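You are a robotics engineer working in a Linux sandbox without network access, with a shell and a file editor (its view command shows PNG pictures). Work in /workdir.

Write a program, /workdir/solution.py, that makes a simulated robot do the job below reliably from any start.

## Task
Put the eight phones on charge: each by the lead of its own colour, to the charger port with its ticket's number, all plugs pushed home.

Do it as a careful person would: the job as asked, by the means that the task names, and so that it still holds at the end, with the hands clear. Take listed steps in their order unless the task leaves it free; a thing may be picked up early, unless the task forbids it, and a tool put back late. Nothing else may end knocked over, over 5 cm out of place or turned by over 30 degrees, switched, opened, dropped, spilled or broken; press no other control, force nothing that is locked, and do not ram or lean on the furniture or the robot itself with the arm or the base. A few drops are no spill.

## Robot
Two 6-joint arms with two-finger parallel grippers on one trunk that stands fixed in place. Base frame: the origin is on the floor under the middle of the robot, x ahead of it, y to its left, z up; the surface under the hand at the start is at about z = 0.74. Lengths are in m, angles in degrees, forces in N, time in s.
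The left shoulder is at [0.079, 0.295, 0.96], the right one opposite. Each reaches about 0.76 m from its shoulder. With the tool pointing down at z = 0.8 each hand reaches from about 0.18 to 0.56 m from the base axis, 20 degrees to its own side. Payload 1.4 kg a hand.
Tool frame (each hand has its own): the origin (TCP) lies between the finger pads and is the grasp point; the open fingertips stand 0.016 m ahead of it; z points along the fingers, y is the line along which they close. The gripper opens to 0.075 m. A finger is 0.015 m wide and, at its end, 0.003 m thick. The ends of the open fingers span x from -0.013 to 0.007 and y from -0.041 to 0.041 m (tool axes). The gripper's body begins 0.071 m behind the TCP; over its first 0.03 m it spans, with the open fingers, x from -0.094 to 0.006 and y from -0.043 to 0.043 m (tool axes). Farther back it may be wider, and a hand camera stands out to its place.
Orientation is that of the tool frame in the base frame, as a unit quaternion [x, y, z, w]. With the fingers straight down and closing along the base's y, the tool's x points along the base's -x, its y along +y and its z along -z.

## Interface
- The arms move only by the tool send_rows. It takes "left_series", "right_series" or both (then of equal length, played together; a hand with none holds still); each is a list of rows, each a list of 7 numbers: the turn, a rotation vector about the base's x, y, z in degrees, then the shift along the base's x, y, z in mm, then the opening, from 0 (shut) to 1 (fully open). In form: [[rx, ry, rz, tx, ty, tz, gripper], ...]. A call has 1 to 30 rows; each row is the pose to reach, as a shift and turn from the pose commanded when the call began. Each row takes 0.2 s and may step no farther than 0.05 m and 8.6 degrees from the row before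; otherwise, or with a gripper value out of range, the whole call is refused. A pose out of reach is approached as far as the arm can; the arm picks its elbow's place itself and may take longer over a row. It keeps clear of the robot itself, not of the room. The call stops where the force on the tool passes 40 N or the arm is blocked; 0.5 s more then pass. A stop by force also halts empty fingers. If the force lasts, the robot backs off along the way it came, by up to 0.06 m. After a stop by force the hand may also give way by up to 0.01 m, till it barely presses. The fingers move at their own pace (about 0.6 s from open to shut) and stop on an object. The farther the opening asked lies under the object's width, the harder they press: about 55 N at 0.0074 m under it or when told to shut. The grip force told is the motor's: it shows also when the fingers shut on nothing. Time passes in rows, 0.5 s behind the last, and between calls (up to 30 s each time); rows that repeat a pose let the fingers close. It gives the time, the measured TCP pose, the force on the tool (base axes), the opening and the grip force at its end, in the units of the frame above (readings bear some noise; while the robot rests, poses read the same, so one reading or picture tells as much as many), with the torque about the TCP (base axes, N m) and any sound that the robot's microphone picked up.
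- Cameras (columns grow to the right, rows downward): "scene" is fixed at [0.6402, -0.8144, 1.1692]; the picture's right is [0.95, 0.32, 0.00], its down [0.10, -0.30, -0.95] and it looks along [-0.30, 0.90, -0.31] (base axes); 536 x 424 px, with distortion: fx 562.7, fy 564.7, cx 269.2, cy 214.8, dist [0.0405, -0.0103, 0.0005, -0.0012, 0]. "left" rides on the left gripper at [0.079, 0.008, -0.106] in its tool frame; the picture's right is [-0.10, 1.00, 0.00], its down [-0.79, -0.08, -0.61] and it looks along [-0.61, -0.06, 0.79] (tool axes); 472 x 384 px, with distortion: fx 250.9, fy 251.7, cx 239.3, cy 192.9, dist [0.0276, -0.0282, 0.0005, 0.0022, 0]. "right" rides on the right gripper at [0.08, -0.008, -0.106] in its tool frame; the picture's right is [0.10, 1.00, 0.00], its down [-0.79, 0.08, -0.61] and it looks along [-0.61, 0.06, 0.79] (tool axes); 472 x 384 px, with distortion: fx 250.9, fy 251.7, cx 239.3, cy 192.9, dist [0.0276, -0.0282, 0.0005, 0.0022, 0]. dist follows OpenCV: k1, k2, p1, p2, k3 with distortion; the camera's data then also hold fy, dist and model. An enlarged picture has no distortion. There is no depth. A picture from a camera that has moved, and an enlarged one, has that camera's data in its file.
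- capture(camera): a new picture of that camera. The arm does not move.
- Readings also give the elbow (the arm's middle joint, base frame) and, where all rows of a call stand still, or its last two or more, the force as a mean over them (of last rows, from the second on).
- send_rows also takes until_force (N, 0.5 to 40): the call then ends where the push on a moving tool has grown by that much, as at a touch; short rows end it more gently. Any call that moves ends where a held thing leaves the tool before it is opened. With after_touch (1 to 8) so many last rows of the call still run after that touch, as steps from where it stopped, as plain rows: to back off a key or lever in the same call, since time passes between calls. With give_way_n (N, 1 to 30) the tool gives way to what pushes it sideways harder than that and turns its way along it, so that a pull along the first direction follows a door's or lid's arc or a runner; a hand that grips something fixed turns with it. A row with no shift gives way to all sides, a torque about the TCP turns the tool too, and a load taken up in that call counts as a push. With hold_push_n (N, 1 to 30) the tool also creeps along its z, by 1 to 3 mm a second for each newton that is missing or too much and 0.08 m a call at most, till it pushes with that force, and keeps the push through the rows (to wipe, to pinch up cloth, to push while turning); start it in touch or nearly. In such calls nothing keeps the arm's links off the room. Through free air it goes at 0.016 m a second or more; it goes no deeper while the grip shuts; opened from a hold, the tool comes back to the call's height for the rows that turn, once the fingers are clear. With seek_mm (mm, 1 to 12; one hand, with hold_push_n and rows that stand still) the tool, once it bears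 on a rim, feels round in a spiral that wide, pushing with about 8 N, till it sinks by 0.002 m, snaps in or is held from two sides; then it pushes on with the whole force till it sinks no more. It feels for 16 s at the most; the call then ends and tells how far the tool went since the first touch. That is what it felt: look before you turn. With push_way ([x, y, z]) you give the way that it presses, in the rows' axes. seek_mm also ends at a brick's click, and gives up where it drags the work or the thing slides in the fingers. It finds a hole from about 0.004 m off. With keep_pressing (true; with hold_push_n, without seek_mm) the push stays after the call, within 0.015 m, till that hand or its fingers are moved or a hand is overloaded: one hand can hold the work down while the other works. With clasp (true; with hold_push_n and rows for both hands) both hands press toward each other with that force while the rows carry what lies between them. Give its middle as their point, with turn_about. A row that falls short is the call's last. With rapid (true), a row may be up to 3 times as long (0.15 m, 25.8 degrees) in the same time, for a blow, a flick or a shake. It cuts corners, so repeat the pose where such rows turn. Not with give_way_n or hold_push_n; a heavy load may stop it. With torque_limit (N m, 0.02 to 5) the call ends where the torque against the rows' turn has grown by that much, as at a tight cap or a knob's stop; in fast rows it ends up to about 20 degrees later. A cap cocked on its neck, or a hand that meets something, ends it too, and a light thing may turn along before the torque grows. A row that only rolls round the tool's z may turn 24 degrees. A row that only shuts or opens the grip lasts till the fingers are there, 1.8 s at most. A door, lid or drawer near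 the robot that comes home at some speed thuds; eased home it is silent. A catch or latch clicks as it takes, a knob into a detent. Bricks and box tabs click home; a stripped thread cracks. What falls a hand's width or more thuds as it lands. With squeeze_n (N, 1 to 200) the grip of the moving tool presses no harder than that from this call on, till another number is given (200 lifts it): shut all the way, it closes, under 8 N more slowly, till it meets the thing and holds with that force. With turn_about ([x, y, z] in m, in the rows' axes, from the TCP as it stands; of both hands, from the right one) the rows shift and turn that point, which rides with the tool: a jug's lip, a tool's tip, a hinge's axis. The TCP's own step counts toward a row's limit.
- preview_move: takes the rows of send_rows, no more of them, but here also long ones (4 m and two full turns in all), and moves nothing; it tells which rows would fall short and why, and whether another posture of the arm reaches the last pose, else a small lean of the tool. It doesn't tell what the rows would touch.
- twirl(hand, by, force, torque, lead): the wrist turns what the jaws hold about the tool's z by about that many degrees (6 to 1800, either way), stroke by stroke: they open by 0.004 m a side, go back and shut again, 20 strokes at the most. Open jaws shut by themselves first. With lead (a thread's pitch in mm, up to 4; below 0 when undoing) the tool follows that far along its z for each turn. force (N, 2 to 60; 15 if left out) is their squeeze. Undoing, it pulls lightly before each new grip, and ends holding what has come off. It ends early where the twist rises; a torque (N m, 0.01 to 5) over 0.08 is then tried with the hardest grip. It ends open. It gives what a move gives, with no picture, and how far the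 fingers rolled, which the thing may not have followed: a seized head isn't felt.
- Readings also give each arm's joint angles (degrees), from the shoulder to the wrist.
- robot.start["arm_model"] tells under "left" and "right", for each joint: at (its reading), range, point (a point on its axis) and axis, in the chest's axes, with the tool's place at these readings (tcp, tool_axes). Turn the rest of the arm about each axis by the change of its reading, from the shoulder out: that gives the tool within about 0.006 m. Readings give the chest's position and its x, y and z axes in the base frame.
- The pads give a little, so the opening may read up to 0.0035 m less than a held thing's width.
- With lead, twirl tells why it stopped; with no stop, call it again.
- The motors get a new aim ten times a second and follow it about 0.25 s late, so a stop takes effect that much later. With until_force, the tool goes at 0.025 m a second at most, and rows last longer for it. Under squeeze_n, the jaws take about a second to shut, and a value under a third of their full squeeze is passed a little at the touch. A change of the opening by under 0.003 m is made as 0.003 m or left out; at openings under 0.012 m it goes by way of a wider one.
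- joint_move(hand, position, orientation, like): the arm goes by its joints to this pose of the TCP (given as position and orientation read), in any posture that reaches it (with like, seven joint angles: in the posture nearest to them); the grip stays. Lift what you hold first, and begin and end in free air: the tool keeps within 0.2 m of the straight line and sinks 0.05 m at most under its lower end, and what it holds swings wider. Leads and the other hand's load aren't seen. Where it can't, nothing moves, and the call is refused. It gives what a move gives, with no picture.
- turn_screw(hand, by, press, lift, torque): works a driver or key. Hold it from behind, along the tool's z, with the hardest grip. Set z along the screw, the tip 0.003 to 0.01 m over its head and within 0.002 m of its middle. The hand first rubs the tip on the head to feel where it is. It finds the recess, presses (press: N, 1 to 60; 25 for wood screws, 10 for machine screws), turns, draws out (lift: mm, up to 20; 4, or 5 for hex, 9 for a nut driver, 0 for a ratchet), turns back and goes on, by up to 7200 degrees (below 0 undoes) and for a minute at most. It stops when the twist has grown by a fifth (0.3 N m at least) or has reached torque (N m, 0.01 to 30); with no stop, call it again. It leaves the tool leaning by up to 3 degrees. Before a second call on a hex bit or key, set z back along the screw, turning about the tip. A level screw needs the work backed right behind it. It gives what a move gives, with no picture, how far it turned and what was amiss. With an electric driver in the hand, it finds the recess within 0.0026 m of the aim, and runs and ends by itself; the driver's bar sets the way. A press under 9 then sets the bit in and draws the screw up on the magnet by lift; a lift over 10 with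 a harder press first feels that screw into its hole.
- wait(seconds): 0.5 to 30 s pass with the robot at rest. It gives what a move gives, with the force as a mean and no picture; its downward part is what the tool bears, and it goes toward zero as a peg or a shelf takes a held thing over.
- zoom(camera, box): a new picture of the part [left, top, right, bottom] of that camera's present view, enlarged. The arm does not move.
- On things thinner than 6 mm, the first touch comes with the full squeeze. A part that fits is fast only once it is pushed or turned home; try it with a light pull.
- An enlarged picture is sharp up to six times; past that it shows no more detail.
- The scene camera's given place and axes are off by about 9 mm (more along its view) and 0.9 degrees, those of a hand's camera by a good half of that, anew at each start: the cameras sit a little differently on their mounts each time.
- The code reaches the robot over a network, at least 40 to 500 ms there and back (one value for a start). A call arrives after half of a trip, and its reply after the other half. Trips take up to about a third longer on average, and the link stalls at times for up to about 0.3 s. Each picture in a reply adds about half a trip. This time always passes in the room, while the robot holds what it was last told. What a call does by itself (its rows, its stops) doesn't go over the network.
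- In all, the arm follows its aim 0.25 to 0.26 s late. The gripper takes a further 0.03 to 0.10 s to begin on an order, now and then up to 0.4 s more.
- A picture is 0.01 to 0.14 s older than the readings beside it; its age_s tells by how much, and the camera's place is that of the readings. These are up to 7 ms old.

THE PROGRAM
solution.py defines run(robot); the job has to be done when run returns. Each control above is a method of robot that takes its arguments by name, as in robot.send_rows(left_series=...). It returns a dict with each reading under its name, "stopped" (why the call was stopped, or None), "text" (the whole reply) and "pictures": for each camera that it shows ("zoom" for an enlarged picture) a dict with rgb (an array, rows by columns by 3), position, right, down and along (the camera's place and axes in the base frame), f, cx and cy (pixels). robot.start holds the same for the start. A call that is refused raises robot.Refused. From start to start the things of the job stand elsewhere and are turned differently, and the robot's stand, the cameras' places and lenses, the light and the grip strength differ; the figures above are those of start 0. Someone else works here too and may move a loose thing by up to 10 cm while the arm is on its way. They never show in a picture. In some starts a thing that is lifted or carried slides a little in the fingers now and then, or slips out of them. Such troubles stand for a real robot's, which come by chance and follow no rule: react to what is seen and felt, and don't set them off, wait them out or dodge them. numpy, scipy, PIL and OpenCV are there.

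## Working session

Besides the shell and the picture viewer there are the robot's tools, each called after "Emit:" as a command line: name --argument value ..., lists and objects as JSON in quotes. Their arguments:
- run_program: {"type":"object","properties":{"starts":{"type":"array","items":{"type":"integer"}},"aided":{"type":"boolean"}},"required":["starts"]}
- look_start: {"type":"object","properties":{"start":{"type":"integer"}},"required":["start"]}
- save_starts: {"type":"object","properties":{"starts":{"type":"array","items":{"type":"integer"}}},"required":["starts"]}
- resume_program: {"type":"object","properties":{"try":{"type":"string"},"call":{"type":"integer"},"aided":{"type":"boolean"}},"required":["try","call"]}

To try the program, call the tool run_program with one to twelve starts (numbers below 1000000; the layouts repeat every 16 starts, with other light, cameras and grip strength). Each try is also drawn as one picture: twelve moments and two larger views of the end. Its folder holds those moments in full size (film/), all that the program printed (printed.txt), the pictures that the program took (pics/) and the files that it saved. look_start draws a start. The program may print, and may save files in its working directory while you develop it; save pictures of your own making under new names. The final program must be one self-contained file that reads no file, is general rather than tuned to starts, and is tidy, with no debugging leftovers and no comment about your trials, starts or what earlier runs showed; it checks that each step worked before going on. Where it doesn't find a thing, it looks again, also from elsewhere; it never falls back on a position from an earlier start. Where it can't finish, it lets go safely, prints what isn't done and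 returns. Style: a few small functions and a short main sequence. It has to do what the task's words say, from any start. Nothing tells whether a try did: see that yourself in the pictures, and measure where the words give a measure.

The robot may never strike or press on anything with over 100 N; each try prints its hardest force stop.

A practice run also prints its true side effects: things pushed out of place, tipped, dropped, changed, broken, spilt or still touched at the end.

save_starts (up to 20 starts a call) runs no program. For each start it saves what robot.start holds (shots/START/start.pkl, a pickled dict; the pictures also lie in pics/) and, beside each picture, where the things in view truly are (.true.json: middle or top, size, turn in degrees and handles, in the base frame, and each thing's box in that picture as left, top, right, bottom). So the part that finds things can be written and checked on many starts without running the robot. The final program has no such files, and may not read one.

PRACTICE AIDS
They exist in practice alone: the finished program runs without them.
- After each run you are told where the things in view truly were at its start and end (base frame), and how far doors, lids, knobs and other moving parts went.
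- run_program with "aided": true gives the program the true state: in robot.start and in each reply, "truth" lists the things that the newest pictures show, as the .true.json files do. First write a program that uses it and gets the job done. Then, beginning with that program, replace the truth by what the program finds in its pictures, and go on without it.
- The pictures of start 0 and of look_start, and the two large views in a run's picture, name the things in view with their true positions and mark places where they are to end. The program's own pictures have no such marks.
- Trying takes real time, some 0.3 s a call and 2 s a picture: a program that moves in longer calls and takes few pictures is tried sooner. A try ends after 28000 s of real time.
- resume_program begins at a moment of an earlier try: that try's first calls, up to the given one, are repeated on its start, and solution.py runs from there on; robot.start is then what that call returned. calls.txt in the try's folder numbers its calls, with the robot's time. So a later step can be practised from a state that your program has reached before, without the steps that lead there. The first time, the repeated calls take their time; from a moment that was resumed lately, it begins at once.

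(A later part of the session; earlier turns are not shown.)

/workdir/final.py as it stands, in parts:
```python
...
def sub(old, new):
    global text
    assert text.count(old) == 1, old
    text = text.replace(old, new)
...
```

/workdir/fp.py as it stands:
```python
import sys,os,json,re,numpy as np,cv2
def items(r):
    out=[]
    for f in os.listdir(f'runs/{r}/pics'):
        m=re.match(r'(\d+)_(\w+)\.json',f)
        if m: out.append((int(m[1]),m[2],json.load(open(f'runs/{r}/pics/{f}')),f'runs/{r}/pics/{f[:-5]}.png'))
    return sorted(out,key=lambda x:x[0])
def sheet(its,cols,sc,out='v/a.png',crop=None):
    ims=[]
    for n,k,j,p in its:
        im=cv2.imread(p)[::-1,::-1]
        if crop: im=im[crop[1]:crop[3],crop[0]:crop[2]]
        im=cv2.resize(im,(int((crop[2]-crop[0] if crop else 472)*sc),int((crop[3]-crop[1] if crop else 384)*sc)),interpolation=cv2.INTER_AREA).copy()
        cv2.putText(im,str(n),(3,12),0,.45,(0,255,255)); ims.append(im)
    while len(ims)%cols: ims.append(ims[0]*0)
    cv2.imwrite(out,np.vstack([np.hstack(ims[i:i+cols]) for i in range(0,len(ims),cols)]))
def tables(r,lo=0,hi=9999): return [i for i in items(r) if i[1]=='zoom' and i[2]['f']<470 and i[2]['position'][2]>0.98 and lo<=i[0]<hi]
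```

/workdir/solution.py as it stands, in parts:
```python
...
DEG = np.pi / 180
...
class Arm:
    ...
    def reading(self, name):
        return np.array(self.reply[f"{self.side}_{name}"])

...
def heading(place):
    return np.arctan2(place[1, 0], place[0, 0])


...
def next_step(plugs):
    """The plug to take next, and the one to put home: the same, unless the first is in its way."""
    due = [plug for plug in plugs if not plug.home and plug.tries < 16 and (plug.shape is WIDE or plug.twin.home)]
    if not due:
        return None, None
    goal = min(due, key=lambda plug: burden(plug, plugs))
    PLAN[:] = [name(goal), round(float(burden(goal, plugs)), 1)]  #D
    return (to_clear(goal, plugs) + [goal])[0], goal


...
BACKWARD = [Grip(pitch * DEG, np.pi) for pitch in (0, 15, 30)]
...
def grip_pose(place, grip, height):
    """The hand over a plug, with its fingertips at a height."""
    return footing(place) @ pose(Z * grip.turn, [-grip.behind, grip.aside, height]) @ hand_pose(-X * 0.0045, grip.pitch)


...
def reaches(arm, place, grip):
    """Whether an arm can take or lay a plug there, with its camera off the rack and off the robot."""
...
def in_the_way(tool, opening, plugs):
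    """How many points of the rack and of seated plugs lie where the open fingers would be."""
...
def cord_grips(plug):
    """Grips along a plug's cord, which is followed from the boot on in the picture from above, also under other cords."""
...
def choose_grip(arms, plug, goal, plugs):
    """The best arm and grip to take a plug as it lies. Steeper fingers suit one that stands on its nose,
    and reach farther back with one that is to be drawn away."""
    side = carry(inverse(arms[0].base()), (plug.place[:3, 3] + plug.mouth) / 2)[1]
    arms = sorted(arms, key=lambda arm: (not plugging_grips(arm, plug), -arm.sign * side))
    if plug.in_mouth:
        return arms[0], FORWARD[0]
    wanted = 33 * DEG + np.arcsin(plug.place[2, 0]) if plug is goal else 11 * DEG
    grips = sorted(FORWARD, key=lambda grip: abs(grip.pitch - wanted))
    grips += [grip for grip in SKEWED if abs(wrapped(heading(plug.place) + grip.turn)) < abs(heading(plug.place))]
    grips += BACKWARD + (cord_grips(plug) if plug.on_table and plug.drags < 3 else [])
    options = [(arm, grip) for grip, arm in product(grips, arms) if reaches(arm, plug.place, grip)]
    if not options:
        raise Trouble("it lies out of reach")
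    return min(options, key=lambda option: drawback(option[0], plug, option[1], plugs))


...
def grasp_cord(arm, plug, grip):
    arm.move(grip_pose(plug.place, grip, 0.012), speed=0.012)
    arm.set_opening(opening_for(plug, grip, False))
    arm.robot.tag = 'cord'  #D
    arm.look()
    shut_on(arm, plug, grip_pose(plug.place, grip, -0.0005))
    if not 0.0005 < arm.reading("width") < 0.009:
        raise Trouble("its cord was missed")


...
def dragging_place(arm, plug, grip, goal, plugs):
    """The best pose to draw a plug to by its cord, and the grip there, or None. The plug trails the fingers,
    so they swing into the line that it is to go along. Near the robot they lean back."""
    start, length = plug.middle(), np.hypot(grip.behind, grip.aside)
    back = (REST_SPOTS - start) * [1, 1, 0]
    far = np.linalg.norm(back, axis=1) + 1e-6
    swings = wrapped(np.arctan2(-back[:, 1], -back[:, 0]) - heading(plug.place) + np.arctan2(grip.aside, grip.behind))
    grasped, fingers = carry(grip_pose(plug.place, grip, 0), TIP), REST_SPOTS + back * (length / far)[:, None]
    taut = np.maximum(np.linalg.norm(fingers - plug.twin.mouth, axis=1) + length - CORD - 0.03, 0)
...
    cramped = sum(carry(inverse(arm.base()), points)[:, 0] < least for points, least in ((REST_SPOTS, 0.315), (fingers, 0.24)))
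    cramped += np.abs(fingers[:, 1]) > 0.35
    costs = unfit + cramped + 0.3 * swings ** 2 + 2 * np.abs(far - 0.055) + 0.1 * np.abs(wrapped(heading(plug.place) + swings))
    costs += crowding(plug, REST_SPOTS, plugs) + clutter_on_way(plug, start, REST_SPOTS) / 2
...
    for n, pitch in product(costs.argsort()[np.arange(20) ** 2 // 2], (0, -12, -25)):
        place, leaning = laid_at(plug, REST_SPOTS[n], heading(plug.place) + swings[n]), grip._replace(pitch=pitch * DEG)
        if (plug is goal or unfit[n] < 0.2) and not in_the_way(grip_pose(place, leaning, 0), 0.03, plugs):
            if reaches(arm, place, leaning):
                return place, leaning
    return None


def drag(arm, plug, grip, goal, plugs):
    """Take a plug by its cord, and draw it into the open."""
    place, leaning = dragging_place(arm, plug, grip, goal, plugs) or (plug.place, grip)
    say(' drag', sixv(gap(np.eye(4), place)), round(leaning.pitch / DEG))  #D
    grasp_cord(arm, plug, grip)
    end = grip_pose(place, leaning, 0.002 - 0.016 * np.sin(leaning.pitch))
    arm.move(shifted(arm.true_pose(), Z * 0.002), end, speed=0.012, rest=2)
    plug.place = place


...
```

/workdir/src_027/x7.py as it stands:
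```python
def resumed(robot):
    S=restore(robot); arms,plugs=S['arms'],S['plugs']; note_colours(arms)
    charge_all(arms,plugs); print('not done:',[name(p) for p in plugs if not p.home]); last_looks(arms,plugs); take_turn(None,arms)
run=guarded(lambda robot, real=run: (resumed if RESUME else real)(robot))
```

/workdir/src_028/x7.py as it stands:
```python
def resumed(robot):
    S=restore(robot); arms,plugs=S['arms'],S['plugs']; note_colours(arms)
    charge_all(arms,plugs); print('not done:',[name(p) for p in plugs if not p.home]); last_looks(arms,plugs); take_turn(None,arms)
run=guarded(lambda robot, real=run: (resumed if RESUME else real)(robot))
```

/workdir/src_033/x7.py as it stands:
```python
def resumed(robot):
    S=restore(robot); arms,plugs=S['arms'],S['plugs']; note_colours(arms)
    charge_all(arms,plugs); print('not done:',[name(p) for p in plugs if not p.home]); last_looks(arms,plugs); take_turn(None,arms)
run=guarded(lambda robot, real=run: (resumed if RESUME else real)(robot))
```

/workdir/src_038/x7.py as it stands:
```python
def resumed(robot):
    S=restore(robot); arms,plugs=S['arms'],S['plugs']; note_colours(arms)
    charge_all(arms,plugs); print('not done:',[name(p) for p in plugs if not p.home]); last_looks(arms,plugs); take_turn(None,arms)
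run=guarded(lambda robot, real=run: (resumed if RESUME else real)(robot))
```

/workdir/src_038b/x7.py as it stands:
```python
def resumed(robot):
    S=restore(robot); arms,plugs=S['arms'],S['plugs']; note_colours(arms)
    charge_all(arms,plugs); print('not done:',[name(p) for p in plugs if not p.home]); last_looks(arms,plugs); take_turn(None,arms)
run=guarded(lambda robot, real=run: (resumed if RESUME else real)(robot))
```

View /workdir/v/a.png

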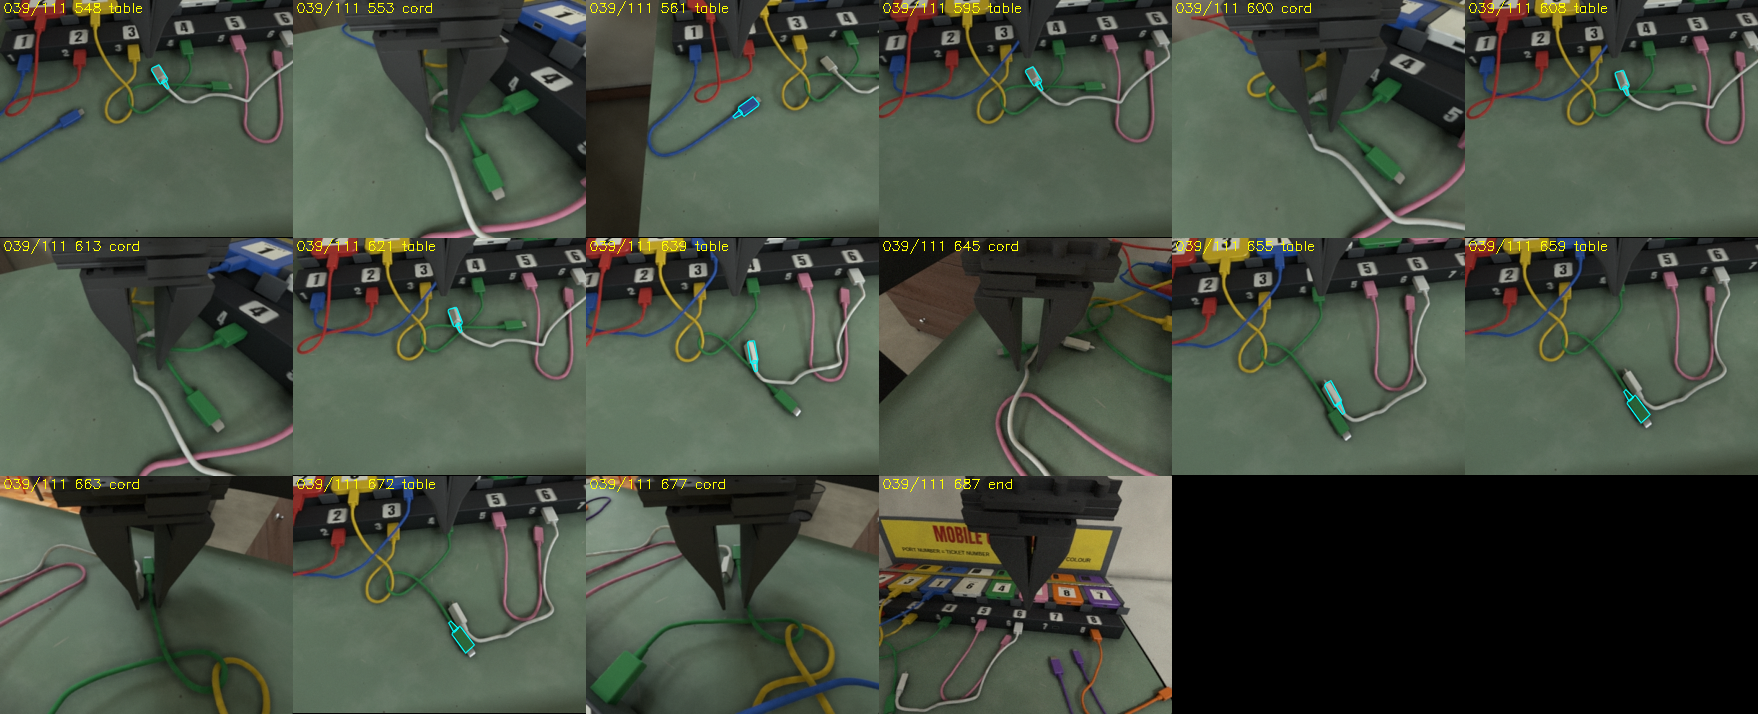

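```bash
cd /workdir && cat > e2.py <<'F'
from ed import *
sub(C,'''    grips += BACKWARD + (cord_grips(plug) if plug.on_table and plug.drags < 3 else [])
''','''    cord_lies = plug.on_table and plug.place[2, 0] > -np.sin(13 * DEG)
    grips += BACKWARD + (cord_grips(plug) if cord_lies and plug.drags < 3 else [])
''')
sub(C,'''    if not 0.0005 < arm.reading("width") < 0.009:
''','''    if not 0.0005 < arm.reading("width") < 0.009:
        plug.drags += 1
''')
sub(C,'''        if (plug is goal or unfit[n] < 0.2) and not in_the_way(grip_pose(place, leaning, 0), 0.03, plugs):
            if reaches(arm, place, leaning):
                return place, leaning
''','''        if ((plug is goal or unfit[n] < 0.2) and (pitch == 0 or np.cos(heading(place) + grip.turn) > 0.5)
                and not in_the_way(grip_pose(place, leaning, 0), 0.03, plugs) and reaches(arm, place, leaning)):
            return place, leaning
''')
sub(C,"0.002 - 0.016 * np.sin(leaning.pitch)","0.003 - 0.022 * np.sin(leaning.pitch)")
sub(C,'''    due = [plug for plug in plugs if not plug.home and plug.tries < 16 and''','''    patience = 16 if sum(plug.tries for plug in plugs) < 38 else 3
    due = [plug for plug in plugs if not plug.home and plug.tries < patience and''')
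F
python3 e2.py; ./mk.sh src/x7.py; python3 t22.py | sed 's/\[(.*)\]//' | grep -c -- "->"; python3 t11.py 025_start109 2>&1 | tail -3; python3 final.py; grep -n "say(\|\.tag\|note_plug\|PLAN" solution.py; python3 -c "import solution"; wc -l solution.py; cp solution.py final_040.py; cp -r src src_040; diff final_038.py solution.py | grep "^>" | cut -c1-150 | head -120
```

```text
11
025_start109 563purS 12/18/4 r62.2! | 596yelS 0/-6/62 r13.9
1556 solution.py
>     def shift(self, *shifts):
>         """Go in straight lines through places that are given from the present one."""
>         way = [self.chain(self.joints)[0]]
>         for shift in shifts:
>             way += line(way[-1], shifted(way[0], shift), 0.02)
>         self.play(way)
> 
>         """If the fingers are down among the cords, open them a little and draw them straight up.
> 
>         There they shut, to feel whether a cord has come up between them. If so, they drop it."""
>             self.shift(Z * (height + 0.005))
>             for way in (X * -0.04, Y * 0.03, Y * -0.03):
>                 self.set_opening(0)
>                 if self.reading("width") < 0.0008:
>                     return
>                 self.set_opening(0.04)
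>                 self.shift(way, way + Z * 0.03, Z * 0.015)
>         arm.opening = OPENING
>     patience = 16 if sum(plug.tries for plug in plugs) < 38 else 3
>     due = [plug for plug in plugs if not plug.home and plug.tries < patience and (plug.shape is WIDE or plug.twin.home)]
>     """Grips along a plug's cord, which is followed from the boot on in the picture from above, also under other cords."""
>     mask = cv2.GaussianBlur(np.maximum(masks[plug.lead], 0.3 * cv2.dilate(masks.max(0), disc(3))), (0, 0), 1.5)
>     hemmed = sum(room(plug, plug.middle(), others)[0] < 0.016 for others in (seated, loops) if plug.drags < 3)
>     cord_lies = plug.on_table and plug.place[2, 0] > -np.sin(13 * DEG)
>     grips += BACKWARD + (cord_grips(plug) if cord_lies and plug.drags < 3 else [])
>         if plug is not goal and not (dragging_place(arm, plug, grip, goal, plugs) if by_cord(grip)
>                                      else resting_place(arm, arms, plug, grip, goal, plugs)):
>         plug.drags += 1
> def unfit_spots(plug, goal, plugs, start, ends):
>     """How much speaks against each spot: too far for a plug or its cord, or in the goal's way,
>     or across a seated lead for the fingers, which go there from a start to one of some ends."""
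>     x, y, _ = REST_SPOTS.T
>     unfit = 10 * np.maximum(np.linalg.norm(REST_SPOTS - plug.middle(), axis=1) - 0.1, 0)
>             unfit += 0.5 * ((ends[:, 1] - other.lane) * np.sign(start[1] - other.lane) < 0.015)
> def crowding(plug, points, plugs):
>     """How much speaks against some points for the seated leads near them."""
>     return 10 * np.maximum(0.034 - room(plug, points, [other for other in plugs if not other.loose]), 0)
> 
> 
> def clutter_on_way(plug, start, ends):
>     """How full the table is on the way from a place to each of some others."""
>     paths = start[:2] + (ends[:, None, :2] - start[:2]) * np.array([[0.35], [0.7], [1], [1]]) - TABLE_SPOTS[0, 0, :2]
>     return cv2.remap(plug.clutter, np.float32(paths * 1000), None, cv2.INTER_LINEAR).mean(1)
> 
> 
> def laid_at(plug, spot, yaw):
>     return plug.shape.lying(*spot[:2], yaw) @ pose(shift=X * plug.shape.length / 2)
> 
> 
>     """What it takes to lay a plug at each spot, turned to a yaw by a bend. Cheap spots are near,
>     easy = carry(pose(Z * heading(plug.place), plug.place[:3, 3]), arc - X * 0.038) + carry(pose(Z * yaw), X * 0.025)
>     opened = 20 * DEG * np.sign(plug.middle()[1] - plug.twin.middle()[1])
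>     return (np.linalg.norm((REST_SPOTS - easy)[:, :2], axis=1) + cramped
>     unfit, options = unfit_spots(plug, goal, plugs, plug.middle(), REST_SPOTS), []
>     busy = crowding(plug, REST_SPOTS, plugs) + clutter_on_way(plug, plug.middle(), REST_SPOTS)
>     for yaw in [heading(plug.place), *np.arange(-90, 91, 15) * DEG]:
>         costs = unfit + busy + resting_costs(arm, plug, grip, yaw, bend, pitch)
>         options += [(costs[n], laid_at(plug, REST_SPOTS[n], yaw), bend) for n in costs.argsort()[np.arange(11) ** 2]
>                     if plug is goal or (unfit[n] < 0.2 and abs(bend) < 30 * DEG)]
>                 and (plug is not goal or any(reaches(other, place, each) for other, each in later))):
> def dragging_place(arm, plug, grip, goal, plugs):
>     """The best pose to draw a plug to by its cord, and the grip there, or None. The plug trails the fingers,
>     so they swing into the line that it is to go along. Near the robot they lean back."""
>     start, length = plug.middle(), np.hypot(grip.behind, grip.aside)
>     back = (REST_SPOTS - start) * [1, 1, 0]
>     far = np.linalg.norm(back, axis=1) + 1e-6
>     swings = wrapped(np.arctan2(-back[:, 1], -back[:, 0]) - heading(plug.place) + np.arctan2(grip.aside, grip.behind))
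>     grasped, fingers = carry(grip_pose(plug.place, grip, 0), TIP), REST_SPOTS + back * (length / far)[:, None]
>     taut = np.maximum(np.linalg.norm(fingers - plug.twin.mouth, axis=1) + length - CORD - 0.03, 0)
>     unfit = unfit_spots(plug, goal, plugs, grasped, fingers) + 30 * taut * (not plug.twin.loose)
>     cramped = sum(carry(inverse(arm.base()), points)[:, 0] < least for points, least in ((REST_SPOTS, 0.315), (fingers, 0.24)))
>     cramped += np.abs(fingers[:, 1]) > 0.35
>     costs = unfit + cramped + 0.3 * swings ** 2 + 2 * np.abs(far - 0.055) + 0.1 * np.abs(wrapped(heading(plug.place) + swings))
>     costs += crowding(plug, REST_SPOTS, plugs) + clutter_on_way(plug, start, REST_SPOTS) / 2
>     costs += crowding(plug, fingers, plugs) / 2 + clutter_on_way(plug, grasped, fingers) / 2
>     for n, pitch in product(costs.argsort()[np.arange(20) ** 2 // 2], (0, -12, -25)):
>         place, leaning = laid_at(plug, REST_SPOTS[n], heading(plug.place) + swings[n]), grip._replace(pitch=pitch * DEG)
>         if ((plug is goal or unfit[n] < 0.2) and (pitch == 0 or np.cos(heading(place) + grip.turn) > 0.5)
>                 and not in_the_way(grip_pose(place, leaning, 0), 0.03, plugs) and reaches(arm, place, leaning)):
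>             return place, leaning
>     return None
> 
> 
> def drag(arm, plug, grip, goal, plugs):
>     """Take a plug by its cord, and draw it into the open."""
>     place, leaning = dragging_place(arm, plug, grip, goal, plugs) or (plug.place, grip)
>     grasp_cord(arm, plug, grip)
>     end = grip_pose(place, leaning, 0.003 - 0.022 * np.sin(leaning.pitch))
>     arm.move(shifted(arm.true_pose(), Z * 0.002), end, speed=0.012, rest=2)
>     plug.place = place
> 
> 
>     flat = holds(arm, plug.shape.width)
>     height = max(tip[2] + 0.002, 0.011)
>         drag(arm, plug, grip, goal, plugs)
```

```bash
cd /workdir && sed -i 's/if self.reading("width") < 0.0008:/if self.reading("width") < 0.0005:/' src/a_core.py && grep -h "  width 0.000" runs/02[1-7]*/notes.txt runs/03*/notes.txt | awk '{print $2, int($3/5)*5}' | sort | uniq -c; python3 final.py; python3 -c "import solution"; cp solution.py final_040.py; cp src/*.py src_040/
```

```text
      1 0.0007 50
      2 0.0007 55
      2 0.0008 55
      2 0.0009 55
```

Emit:
run_program --starts '[238,239,224,225,226,227,228,229,230,231]'

```text
start 238: the program ran to its end; ended at 1062 s after 784 calls; force stops 0; side effects: none; picture: runs/040_start238/film.png
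truly, at the start (base frame, m): red charging lead middle [0.345, 0.291, 0.743]; red wide plug middle [0.428, 0.303, 0.745], turned -97.0 degrees; red slim plug middle [0.43, 0.27, 0.744], turned -92.0 degrees; yellow charging lead middle [0.328, 0.129, 0.742]; yellow wide plug middle [0.414, 0.142, 0.745], turned -95.0 degrees; yellow slim plug middle [0.409, 0.102, 0.744], turned -95.0 degrees; blue charging lead middle [0.336, 0.336, 0.744]; blue wide plug middle [0.409, 0.387, 0.745], turned -67.0 degrees; blue slim plug middle [0.42, 0.346, 0.744], turned -68.0 degrees; white charging lead middle [0.371, -0.069, 0.742]; white wide plug middle [0.446, -0.024, 0.745], turned -72.0 degrees; white slim plug middle [0.457, -0.062, 0.744], turned -72.0 degrees; green charging lead middle [0.388, 0.195, 0.742]; green wide plug middle [0.473, 0.218, 0.745], turned -87.0 degrees; green slim plug middle [0.473, 0.178, 0.744], turned -87.0 degrees; pink charging lead middle [0.39, 0.059, 0.742]
truly, at the end (base frame, m): red charging lead middle [0.49, 0.278, 0.791]; red wide plug middle [0.503, 0.293, 0.76], turned -85.0 degrees; red slim plug middle [0.547, 0.347, 0.798], turned -86.0 degrees; yellow charging lead middle [0.461, 0.264, 0.768]; yellow wide plug middle [0.504, 0.212, 0.76], turned -91.0 degrees; yellow slim plug middle [0.547, 0.266, 0.797], turned -90.0 degrees; blue charging lead middle [0.472, 0.282, 0.787]; blue wide plug middle [0.504, 0.376, 0.76], turned -90.0 degrees; blue slim plug middle [0.547, 0.184, 0.798], turned -90.0 degrees; white charging lead middle [0.465, 0.038, 0.773]; white wide plug middle [0.504, -0.034, 0.76], turned -90.0 degrees; white slim plug middle [0.547, 0.102, 0.798], turned -90.0 degrees; green charging lead middle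 [0.47, 0.065, 0.774]; green wide plug middle [0.504, 0.13, 0.76], turned -90.0 degrees; green slim plug middle [0.547, 0.02, 0.798], turned -90.0 degrees; pink charging lead middle [0.449, -0.009, 0.778]

start 239: the program ran to its end; ended at 1669 s after 1234 calls; force stops 1, the hardest at 40 N; side effects: none; picture: runs/040_start239/film.png
truly, at the start (base frame, m): red charging lead middle [0.295, 0.248, 0.742]; red wide plug middle [0.364, 0.302, 0.745], turned -65.0 degrees; red slim plug middle [0.38, 0.265, 0.744], turned -65.0 degrees; yellow charging lead middle [0.338, 0.114, 0.742]; yellow wide plug middle [0.419, 0.145, 0.745], turned -83.0 degrees; yellow slim plug middle [0.423, 0.105, 0.744], turned -83.0 degrees; blue charging lead middle [0.233, 0.354, 0.742]; blue wide plug middle [0.312, 0.391, 0.745], turned -78.0 degrees; blue slim plug middle [0.319, 0.351, 0.744], turned -78.0 degrees; white charging lead middle [0.299, -0.052, 0.742]; white wide plug middle [0.384, -0.033, 0.745], turned -90.0 degrees; white slim plug middle [0.382, -0.073, 0.744], turned -90.0 degrees; green charging lead middle [0.232, 0.15, 0.743]; green wide plug middle [0.316, 0.16, 0.745], turned -97.0 degrees; green slim plug middle [0.315, 0.119, 0.745], turned -99.0 degrees; pink charging lead middle [0.339, 0.013, 0.742]
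truly, at the end (base frame, m): red charging lead middle [0.469, 0.344, 0.773]; red slim plug middle [0.488, 0.355, 0.782], turned 17.0 degrees; yellow charging lead middle [0.402, 0.244, 0.767]; yellow wide plug middle [0.454, 0.212, 0.76], turned -90.0 degrees; yellow slim plug middle [0.497, 0.266, 0.797], turned -90.0 degrees; blue charging lead middle [0.413, 0.271, 0.772]; blue wide plug middle [0.453, 0.375, 0.76], turned -86.0 degrees; blue slim plug middle [0.497, 0.184, 0.798], turned -90.0 degrees; white charging lead middle [0.418, 0.037, 0.776]; white wide plug middle [0.454, -0.034, 0.761], turned -90.0 degrees; white slim plug middle [0.497, 0.102, 0.798], turned -90.0 degrees; green charging lead middle [0.413, 0.064, 0.775]; green wide plug middle [0.454, 0.13, 0.76], turned -90.0 degrees; green slim plug middle [0.497, 0.02, 0.798], turned -90.0 degrees; pink charging lead middle [0.4, -0.022, 0.779]; pink wide plug middle [0.455, 0.048, 0.76], turned -90.0 degrees
Not done: the charger end of the lead for phone 1 from the left isn't home.
Not done: the phone end of the lead for phone 1 from the left isn't home.

start 224: the program ran to its end; ended at 1079 s after 672 calls; force stops 0; side effects: none; picture: runs/040_start224/film.png
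truly, at the start (base frame, m): red charging lead middle [0.295, 0.291, 0.743]; red wide plug middle [0.373, 0.329, 0.745], turned -76.0 degrees; red slim plug middle [0.381, 0.29, 0.745], turned -77.0 degrees; yellow charging lead middle [0.359, 0.176, 0.742]; yellow wide plug middle [0.446, 0.183, 0.745], turned -99.0 degrees; yellow slim plug middle [0.439, 0.144, 0.744], turned -99.0 degrees; blue charging lead middle [0.274, 0.461, 0.742]; blue wide plug middle [0.358, 0.437, 0.745], turned -120.0 degrees; blue slim plug middle [0.337, 0.403, 0.744], turned -119.0 degrees; white charging lead middle [0.343, 0.011, 0.742]; white wide plug middle [0.429, 0.022, 0.745], turned -96.0 degrees; white slim plug middle [0.424, -0.017, 0.744], turned -96.0 degrees; green charging lead middle [0.379, 0.292, 0.742]; green wide plug middle [0.465, 0.305, 0.745], turned -95.0 degrees; green slim plug middle [0.461, 0.265, 0.744], turned -95.0 degrees; pink charging lead middle [0.376, 0.092, 0.742]
truly, at the end (base frame, m): red charging lead middle [0.456, 0.393, 0.781]; red wide plug middle [0.504, 0.344, 0.76], turned -90.0 degrees; red slim plug middle [0.547, 0.398, 0.798], turned -90.0 degrees; yellow charging lead middle [0.457, 0.311, 0.773]; yellow wide plug middle [0.504, 0.262, 0.76], turned -90.0 degrees; yellow slim plug middle [0.547, 0.316, 0.797], turned -90.0 degrees; blue charging lead middle [0.464, 0.324, 0.777]; blue wide plug middle [0.504, 0.426, 0.76], turned -90.0 degrees; blue slim plug middle [0.547, 0.234, 0.798], turned -90.0 degrees; white charging lead middle [0.462, 0.094, 0.773]; white wide plug middle [0.504, 0.017, 0.76], turned -90.0 degrees; white slim plug middle [0.547, 0.152, 0.798], turned -90.0 degrees; green charging lead middle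 [0.471, 0.114, 0.773]; green wide plug middle [0.504, 0.18, 0.76], turned -90.0 degrees; green slim plug middle [0.547, 0.07, 0.798], turned -90.0 degrees; pink charging lead middle [0.45, 0.03, 0.771]

start 225: the program ran to its end; ended at 1357 s after 779 calls; force stops 0; side effects: none; picture: runs/040_start225/film.png
truly, at the start (base frame, m): red charging lead middle [0.339, 0.297, 0.742]; red wide plug middle [0.426, 0.305, 0.745], turned -97.0 degrees; red slim plug middle [0.42, 0.266, 0.744], turned -97.0 degrees; yellow charging lead middle [0.378, 0.129, 0.742]; yellow wide plug middle [0.466, 0.129, 0.745], turned -103.0 degrees; yellow slim plug middle [0.455, 0.09, 0.744], turned -103.0 degrees; blue charging lead middle [0.298, 0.309, 0.744]; blue wide plug middle [0.354, 0.372, 0.745], turned -60.0 degrees; blue slim plug middle [0.38, 0.343, 0.745], turned -56.0 degrees; white charging lead middle [0.324, -0.046, 0.742]; white wide plug middle [0.409, -0.026, 0.745], turned -90.0 degrees; white slim plug middle [0.408, -0.066, 0.744], turned -90.0 degrees; green charging lead middle [0.295, 0.149, 0.743]; green wide plug middle [0.382, 0.161, 0.745], turned -96.0 degrees; green slim plug middle [0.376, 0.121, 0.745], turned -95.0 degrees; pink charging lead middle [0.376, 0.01, 0.742]
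truly, at the end (base frame, m): red charging lead middle [0.456, 0.343, 0.78]; red wide plug middle [0.504, 0.294, 0.76], turned -90.0 degrees; red slim plug middle [0.547, 0.348, 0.798], turned -90.0 degrees; yellow charging lead middle [0.454, 0.252, 0.769]; yellow wide plug middle [0.504, 0.212, 0.76], turned -90.0 degrees; yellow slim plug middle [0.547, 0.266, 0.797], turned -90.0 degrees; blue charging lead middle [0.465, 0.271, 0.775]; blue wide plug middle [0.504, 0.376, 0.76], turned -90.0 degrees; blue slim plug middle [0.547, 0.184, 0.798], turned -90.0 degrees; white charging lead middle [0.471, 0.043, 0.765]; white wide plug middle [0.504, -0.034, 0.76], turned -90.0 degrees; white slim plug middle [0.547, 0.102, 0.798], turned -90.0 degrees; green charging lead middle [0.47, 0.064, 0.77]; green wide plug middle [0.504, 0.13, 0.76], turned -89.0 degrees; green slim plug middle [0.547, 0.02, 0.797], turned -90.0 degrees; pink charging lead middle [0.45, -0.02, 0.771]

start 226: the program ran to its end; ended at 925 s after 725 calls; force stops 0; side effects: none; picture: runs/040_start226/film.png
truly, at the start (base frame, m): red charging lead middle [0.369, 0.278, 0.742]; red wide plug middle [0.453, 0.301, 0.745], turned -88.0 degrees; red slim plug middle [0.454, 0.261, 0.744], turned -88.0 degrees; yellow charging lead middle [0.31, 0.141, 0.742]; yellow wide plug middle [0.397, 0.132, 0.745], turned -109.0 degrees; yellow slim plug middle [0.382, 0.095, 0.744], turned -109.0 degrees; blue charging lead middle [0.374, 0.378, 0.742]; blue wide plug middle [0.46, 0.383, 0.745], turned -100.0 degrees; blue slim plug middle [0.452, 0.344, 0.744], turned -100.0 degrees; white charging lead middle [0.35, -0.027, 0.742]; white wide plug middle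 [0.437, -0.028, 0.745], turned -103.0 degrees; white slim plug middle [0.426, -0.067, 0.744], turned -103.0 degrees; green charging lead middle [0.379, 0.165, 0.742]; green wide plug middle [0.462, 0.168, 0.745], turned -91.0 degrees; green slim plug middle [0.46, 0.128, 0.744], turned -91.0 degrees; pink charging lead middle [0.36, 0.043, 0.742]
truly, at the end (base frame, m): red charging lead middle [0.461, 0.346, 0.782]; red wide plug middle [0.504, 0.294, 0.76], turned -90.0 degrees; red slim plug middle [0.547, 0.348, 0.798], turned -90.0 degrees; yellow charging lead middle [0.456, 0.261, 0.78]; yellow wide plug middle [0.504, 0.212, 0.76], turned -90.0 degrees; yellow slim plug middle [0.547, 0.266, 0.798], turned -90.0 degrees; blue charging lead middle [0.465, 0.273, 0.774]; blue wide plug middle [0.504, 0.376, 0.76], turned -90.0 degrees; blue slim plug middle [0.547, 0.184, 0.797], turned -90.0 degrees; white charging lead middle [0.461, 0.042, 0.773]; white wide plug middle [0.504, -0.034, 0.76], turned -90.0 degrees; white slim plug middle [0.547, 0.102, 0.798], turned -90.0 degrees; green charging lead middle [0.449, 0.073, 0.776]; green wide plug middle [0.504, 0.13, 0.76], turned -90.0 degrees; green slim plug middle [0.547, 0.02, 0.798], turned -90.0 degrees; pink charging lead middle [0.45, -0.02, 0.771]

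start 227: the program ran to its end; ended at 973 s after 706 calls; force stops 0; side effects: none; picture: runs/040_start227/film.png
truly, at the start (base frame, m): red charging lead middle [0.287, 0.333, 0.743]; red wide plug middle [0.371, 0.359, 0.745], turned -86.0 degrees; red slim plug middle [0.372, 0.319, 0.745], turned -86.0 degrees; yellow charging lead middle [0.366, 0.184, 0.742]; yellow wide plug middle [0.453, 0.192, 0.745], turned -98.0 degrees; yellow slim plug middle [0.446, 0.152, 0.744], turned -98.0 degrees; blue charging lead middle [0.302, 0.434, 0.742]; blue wide plug middle [0.388, 0.44, 0.745], turned -99.0 degrees; blue slim plug middle [0.381, 0.401, 0.744], turned -99.0 degrees; white charging lead middle [0.296, 0.025, 0.742]; white wide plug middle [0.382, 0.042, 0.745], turned -92.0 degrees; white slim plug middle [0.38, 0.002, 0.744], turned -91.0 degrees; green charging lead middle [0.381, 0.316, 0.742]; green wide plug middle [0.466, 0.336, 0.745], turned -90.0 degrees; green slim plug middle [0.465, 0.296, 0.744], turned -90.0 degrees; pink charging lead middle [0.388, 0.063, 0.742]
truly, at the end (base frame, m): red charging lead middle [0.456, 0.393, 0.78]; red wide plug middle [0.504, 0.344, 0.76], turned -90.0 degrees; red slim plug middle [0.547, 0.398, 0.798], turned -90.0 degrees; yellow charging lead middle [0.455, 0.31, 0.782]; yellow wide plug middle [0.504, 0.262, 0.76], turned -90.0 degrees; yellow slim plug middle [0.547, 0.316, 0.798], turned -90.0 degrees; blue charging lead middle [0.464, 0.321, 0.773]; blue wide plug middle [0.504, 0.425, 0.76], turned -88.0 degrees; blue slim plug middle [0.547, 0.234, 0.798], turned -90.0 degrees; white charging lead middle [0.461, 0.095, 0.773]; white wide plug middle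 [0.504, 0.017, 0.76], turned -91.0 degrees; white slim plug middle [0.547, 0.152, 0.798], turned -90.0 degrees; green charging lead middle [0.476, 0.109, 0.772]; green wide plug middle [0.504, 0.18, 0.76], turned -90.0 degrees; green slim plug middle [0.547, 0.07, 0.798], turned -90.0 degrees; pink charging lead middle [0.451, 0.038, 0.772]

start 228: the program ran to its end; ended at 976 s after 725 calls; force stops 0; side effects: none; picture: runs/040_start228/film.png
truly, at the start (base frame, m): red charging lead middle [0.26, 0.246, 0.742]; red wide plug middle [0.331, 0.297, 0.745], turned -67.0 degrees; red slim plug middle [0.345, 0.26, 0.744], turned -67.0 degrees; yellow charging lead middle [0.262, 0.119, 0.743]; yellow wide plug middle [0.345, 0.133, 0.745], turned -96.0 degrees; yellow slim plug middle [0.347, 0.094, 0.744], turned -97.0 degrees; blue charging lead middle [0.268, 0.401, 0.742]; blue wide plug middle [0.353, 0.417, 0.745], turned -93.0 degrees; blue slim plug middle [0.35, 0.377, 0.744], turned -93.0 degrees; white charging lead middle [0.293, -0.026, 0.742]; white wide plug middle [0.38, -0.022, 0.745], turned -100.0 degrees; white slim plug middle [0.371, -0.061, 0.744], turned -100.0 degrees; green charging lead middle [0.333, 0.141, 0.742]; green wide plug middle [0.42, 0.156, 0.745], turned -93.0 degrees; green slim plug middle [0.414, 0.117, 0.744], turned -93.0 degrees; pink charging lead middle [0.341, 0.049, 0.742]
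truly, at the end (base frame, m): red charging lead middle [0.406, 0.344, 0.778]; red wide plug middle [0.454, 0.294, 0.76], turned -90.0 degrees; red slim plug middle [0.497, 0.348, 0.798], turned -90.0 degrees; yellow charging lead middle [0.405, 0.26, 0.781]; yellow wide plug middle [0.455, 0.212, 0.76], turned -90.0 degrees; yellow slim plug middle [0.497, 0.266, 0.798], turned -90.0 degrees; blue charging lead middle [0.415, 0.273, 0.772]; blue wide plug middle [0.454, 0.376, 0.76], turned -90.0 degrees; blue slim plug middle [0.497, 0.184, 0.798], turned -90.0 degrees; white charging lead middle [0.405, 0.042, 0.778]; white wide plug middle [0.454, -0.034, 0.76], turned -90.0 degrees; white slim plug middle [0.497, 0.102, 0.798], turned -90.0 degrees; green charging lead middle [0.4, 0.063, 0.775]; green wide plug middle [0.453, 0.13, 0.76], turned -89.0 degrees; green slim plug middle [0.497, 0.02, 0.797], turned -90.0 degrees; pink charging lead middle [0.399, -0.02, 0.776]

start 229: the program ran to its end; ended at 1222 s after 847 calls; force stops 0; side effects: none; picture: runs/040_start229/film.png
truly, at the start (base frame, m): red charging lead middle [0.371, 0.289, 0.742]; red wide plug middle [0.457, 0.305, 0.745], turned -92.0 degrees; red slim plug middle [0.454, 0.265, 0.744], turned -92.0 degrees; yellow charging lead middle [0.302, 0.102, 0.742]; yellow wide plug middle [0.388, 0.115, 0.745], turned -95.0 degrees; yellow slim plug middle [0.383, 0.075, 0.744], turned -95.0 degrees; blue charging lead middle [0.319, 0.392, 0.742]; blue wide plug middle [0.406, 0.391, 0.745], turned -104.0 degrees; blue slim plug middle [0.395, 0.352, 0.744], turned -104.0 degrees; white charging lead middle [0.318, -0.071, 0.742]; white wide plug middle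 [0.392, -0.025, 0.745], turned -71.0 degrees; white slim plug middle [0.404, -0.063, 0.744], turned -71.0 degrees; green charging lead middle [0.317, 0.232, 0.742]; green wide plug middle [0.403, 0.221, 0.745], turned -110.0 degrees; green slim plug middle [0.388, 0.184, 0.744], turned -110.0 degrees; pink charging lead middle [0.377, 0.029, 0.742]
truly, at the end (base frame, m): red charging lead middle [0.462, 0.347, 0.778]; red wide plug middle [0.504, 0.294, 0.76], turned -90.0 degrees; red slim plug middle [0.547, 0.348, 0.798], turned -90.0 degrees; yellow charging lead middle [0.456, 0.261, 0.779]; yellow wide plug middle [0.504, 0.212, 0.76], turned -90.0 degrees; yellow slim plug middle [0.547, 0.266, 0.797], turned -90.0 degrees; blue charging lead middle [0.464, 0.272, 0.774]; blue wide plug middle [0.504, 0.376, 0.76], turned -89.0 degrees; blue slim plug middle [0.547, 0.184, 0.798], turned -90.0 degrees; white charging lead middle [0.463, 0.05, 0.779]; white wide plug middle [0.505, -0.034, 0.76], turned -90.0 degrees; white slim plug middle [0.547, 0.102, 0.798], turned -90.0 degrees; green charging lead middle [0.47, 0.064, 0.774]; green wide plug middle [0.504, 0.13, 0.76], turned -90.0 degrees; green slim plug middle [0.547, 0.02, 0.798], turned -90.0 degrees; pink charging lead middle [0.45, -0.022, 0.771]

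start 230: the program ran to its end; ended at 1063 s after 687 calls; force stops 0; side effects: none; picture: runs/040_start230/film.png
truly, at the start (base frame, m): red charging lead middle [0.34, 0.235, 0.742]; red wide plug middle [0.398, 0.3, 0.745], turned -54.0 degrees; red slim plug middle [0.42, 0.265, 0.744], turned -56.0 degrees; yellow charging lead middle [0.366, 0.126, 0.742]; yellow wide plug middle [0.452, 0.138, 0.745], turned -95.0 degrees; yellow slim plug middle [0.447, 0.098, 0.744], turned -95.0 degrees; blue charging lead middle [0.382, 0.391, 0.742]; blue wide plug middle [0.468, 0.397, 0.745], turned -99.0 degrees; blue slim plug middle [0.461, 0.357, 0.744], turned -99.0 degrees; white charging lead middle [0.287, -0.047, 0.742]; white wide plug middle [0.372, -0.026, 0.745], turned -89.0 degrees; white slim plug middle [0.371, -0.066, 0.744], turned -89.0 degrees; green charging lead middle [0.332, 0.202, 0.744]; green wide plug middle [0.421, 0.212, 0.745], turned -93.0 degrees; green slim plug middle [0.409, 0.173, 0.744], turned -94.0 degrees; pink charging lead middle [0.336, 0.018, 0.742]
truly, at the end (base frame, m): red charging lead middle [0.463, 0.346, 0.783]; red wide plug middle [0.504, 0.294, 0.76], turned -90.0 degrees; red slim plug middle [0.547, 0.348, 0.797], turned -90.0 degrees; yellow charging lead middle [0.456, 0.262, 0.779]; yellow wide plug middle [0.504, 0.212, 0.76], turned -91.0 degrees; yellow slim plug middle [0.547, 0.266, 0.797], turned -90.0 degrees; blue charging lead middle [0.465, 0.273, 0.774]; blue slim plug middle [0.547, 0.184, 0.798], turned -90.0 degrees; white charging lead middle [0.462, 0.045, 0.771]; white wide plug middle [0.504, -0.034, 0.76], turned -90.0 degrees; white slim plug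 middle [0.547, 0.102, 0.798], turned -90.0 degrees; green charging lead middle [0.471, 0.064, 0.772]; green wide plug middle [0.504, 0.13, 0.76], turned -90.0 degrees; green slim plug middle [0.547, 0.02, 0.797], turned -90.0 degrees; pink charging lead middle [0.45, -0.02, 0.77]; pink wide plug middle [0.504, 0.048, 0.76], turned -90.0 degrees

start 231: the program ran to its end; ended at 1304 s after 944 calls; force stops 0; side effects: none; picture: runs/040_start231/film.png
truly, at the start (base frame, m): red charging lead middle [0.311, 0.274, 0.742]; red wide plug middle [0.392, 0.307, 0.745], turned -81.0 degrees; red slim plug middle [0.397, 0.267, 0.744], turned -81.0 degrees; yellow charging lead middle [0.324, 0.091, 0.742]; yellow wide plug middle [0.399, 0.136, 0.745], turned -72.0 degrees; yellow slim plug middle [0.41, 0.098, 0.744], turned -72.0 degrees; blue charging lead middle [0.319, 0.412, 0.742]; blue wide plug middle [0.403, 0.392, 0.745], turned -117.0 degrees; blue slim plug middle [0.384, 0.357, 0.744], turned -117.0 degrees; white charging lead middle [0.262, -0.024, 0.744]; white wide plug middle [0.344, -0.029, 0.745], turned -109.0 degrees; white slim plug middle [0.341, -0.067, 0.744], turned -107.0 degrees; green charging lead middle [0.243, 0.194, 0.742]; green wide plug middle [0.33, 0.198, 0.745], turned -100.0 degrees; green slim plug middle [0.322, 0.159, 0.744], turned -100.0 degrees; pink charging lead middle [0.259, 0.03, 0.744]
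truly, at the end (base frame, m): red charging lead middle [0.406, 0.343, 0.78]; red wide plug middle [0.454, 0.294, 0.76], turned -90.0 degrees; red slim plug middle [0.497, 0.348, 0.798], turned -90.0 degrees; yellow charging lead middle [0.407, 0.257, 0.788]; yellow wide plug middle [0.454, 0.212, 0.76], turned -90.0 degrees; yellow slim plug middle [0.497, 0.266, 0.798], turned -90.0 degrees; blue charging lead middle [0.414, 0.272, 0.774]; blue wide plug middle [0.454, 0.376, 0.76], turned -90.0 degrees; blue slim plug middle [0.497, 0.184, 0.797], turned -90.0 degrees; white charging lead middle [0.411, 0.044, 0.772]; white wide plug middle [0.454, -0.034, 0.759], turned -91.0 degrees; white slim plug middle [0.497, 0.102, 0.797], turned -90.0 degrees; green charging lead middle [0.42, 0.064, 0.774]; green wide plug middle [0.454, 0.13, 0.761], turned -90.0 degrees; green slim plug middle [0.497, 0.02, 0.798], turned -90.0 degrees; pink charging lead middle [0.404, -0.024, 0.762]
```

```bash
cd /workdir && cmp solution.py final_040.py && echo same && ls runs | tail -12 && cat endcheck.py && cat runs/040_start239/printed.txt | tail -30
```

```text
same
038_start223
039_start111
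040_start224
040_start225
040_start226
040_start227
040_start228
040_start229
040_start230
040_start231
040_start238
040_start239
from fp import *
def last(r):
    z=[i for i in items(r) if i[1]=='zoom']; out=[]
    for i in z[::-1]:
        if abs(i[2]['f']/250-4.5)>0.35: break
        out.append(i)
    return out[::-1]
its=[]
for r in sys.argv[1:]:
    l=last(r); print(r,len(l),[i[0] for i in l][:1]); l=l[-16:]; its+=l[-8:]
sheet(its,8,0.46)
Not done: the charger end of the lead for phone 1 from the left isn't home.
Not done: the phone end of the lead for phone 1 from the left isn't home.
```

View /workdir/runs/040_start239/film.png

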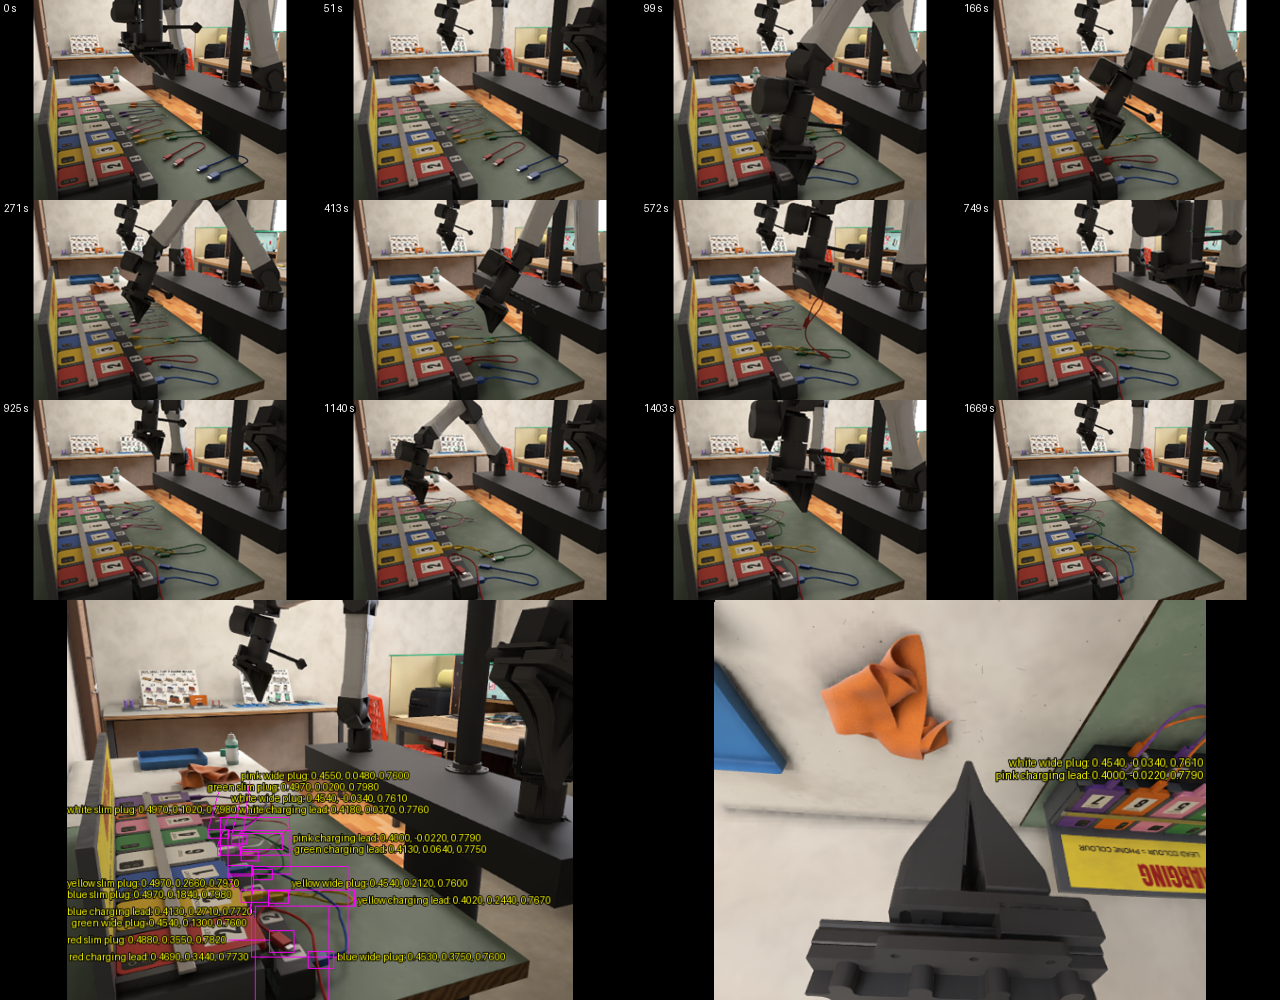

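```bash
cd /workdir && cat fp.py && python3 endcheck.py 040_start238 040_start224 040_start225 040_start226 040_start227 040_start228 040_start229 040_start230 040_start231 && cp v/a.png v/end_last8.png; ls runs/040_start239 runs/040_start239/film
```

```text
import sys,os,json,re,numpy as np,cv2
def items(r):
    out=[]
    for f in os.listdir(f'runs/{r}/pics'):
        m=re.match(r'(\d+)_(\w+)\.json',f)
        if m: out.append((int(m[1]),m[2],json.load(open(f'runs/{r}/pics/{f}')),f'runs/{r}/pics/{f[:-5]}.png'))
    return sorted(out,key=lambda x:x[0])
def sheet(its,cols,sc,out='v/a.png',crop=None):
    ims=[]
    for n,k,j,p in its:
        im=cv2.imread(p)[::-1,::-1]
        if crop: im=im[crop[1]:crop[3],crop[0]:crop[2]]
        im=cv2.resize(im,(int((crop[2]-crop[0] if crop else 472)*sc),int((crop[3]-crop[1] if crop else 384)*sc)),interpolation=cv2.INTER_AREA).copy()
        cv2.putText(im,str(n),(3,12),0,.45,(0,255,255)); ims.append(im)
    while len(ims)%cols: ims.append(ims[0]*0)
    cv2.imwrite(out,np.vstack([np.hstack(ims[i:i+cols]) for i in range(0,len(ims),cols)]))
def tables(r,lo=0,hi=9999): return [i for i in items(r) if i[1]=='zoom' and i[2]['f']<470 and i[2]['position'][2]>0.98 and lo<=i[0]<hi]
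040_start238 16 [817]
040_start224 16 [706]
040_start225 16 [816]
040_start226 16 [756]
040_start227 16 [739]
040_start228 16 [756]
040_start229 16 [884]
040_start230 36 [681]
040_start231 16 [981]
runs/040_start239:
calls.txt
film
film.png
pics
printed.txt
solution.py

runs/040_start239/film:
00_0s.png
01_51s.png
02_99s.png
03_166s.png
04_271s.png
05_413s.png
06_572s.png
07_749s.png
08_925s.png
09_1140s.png
10_1403s.png
11_1669s.png
```

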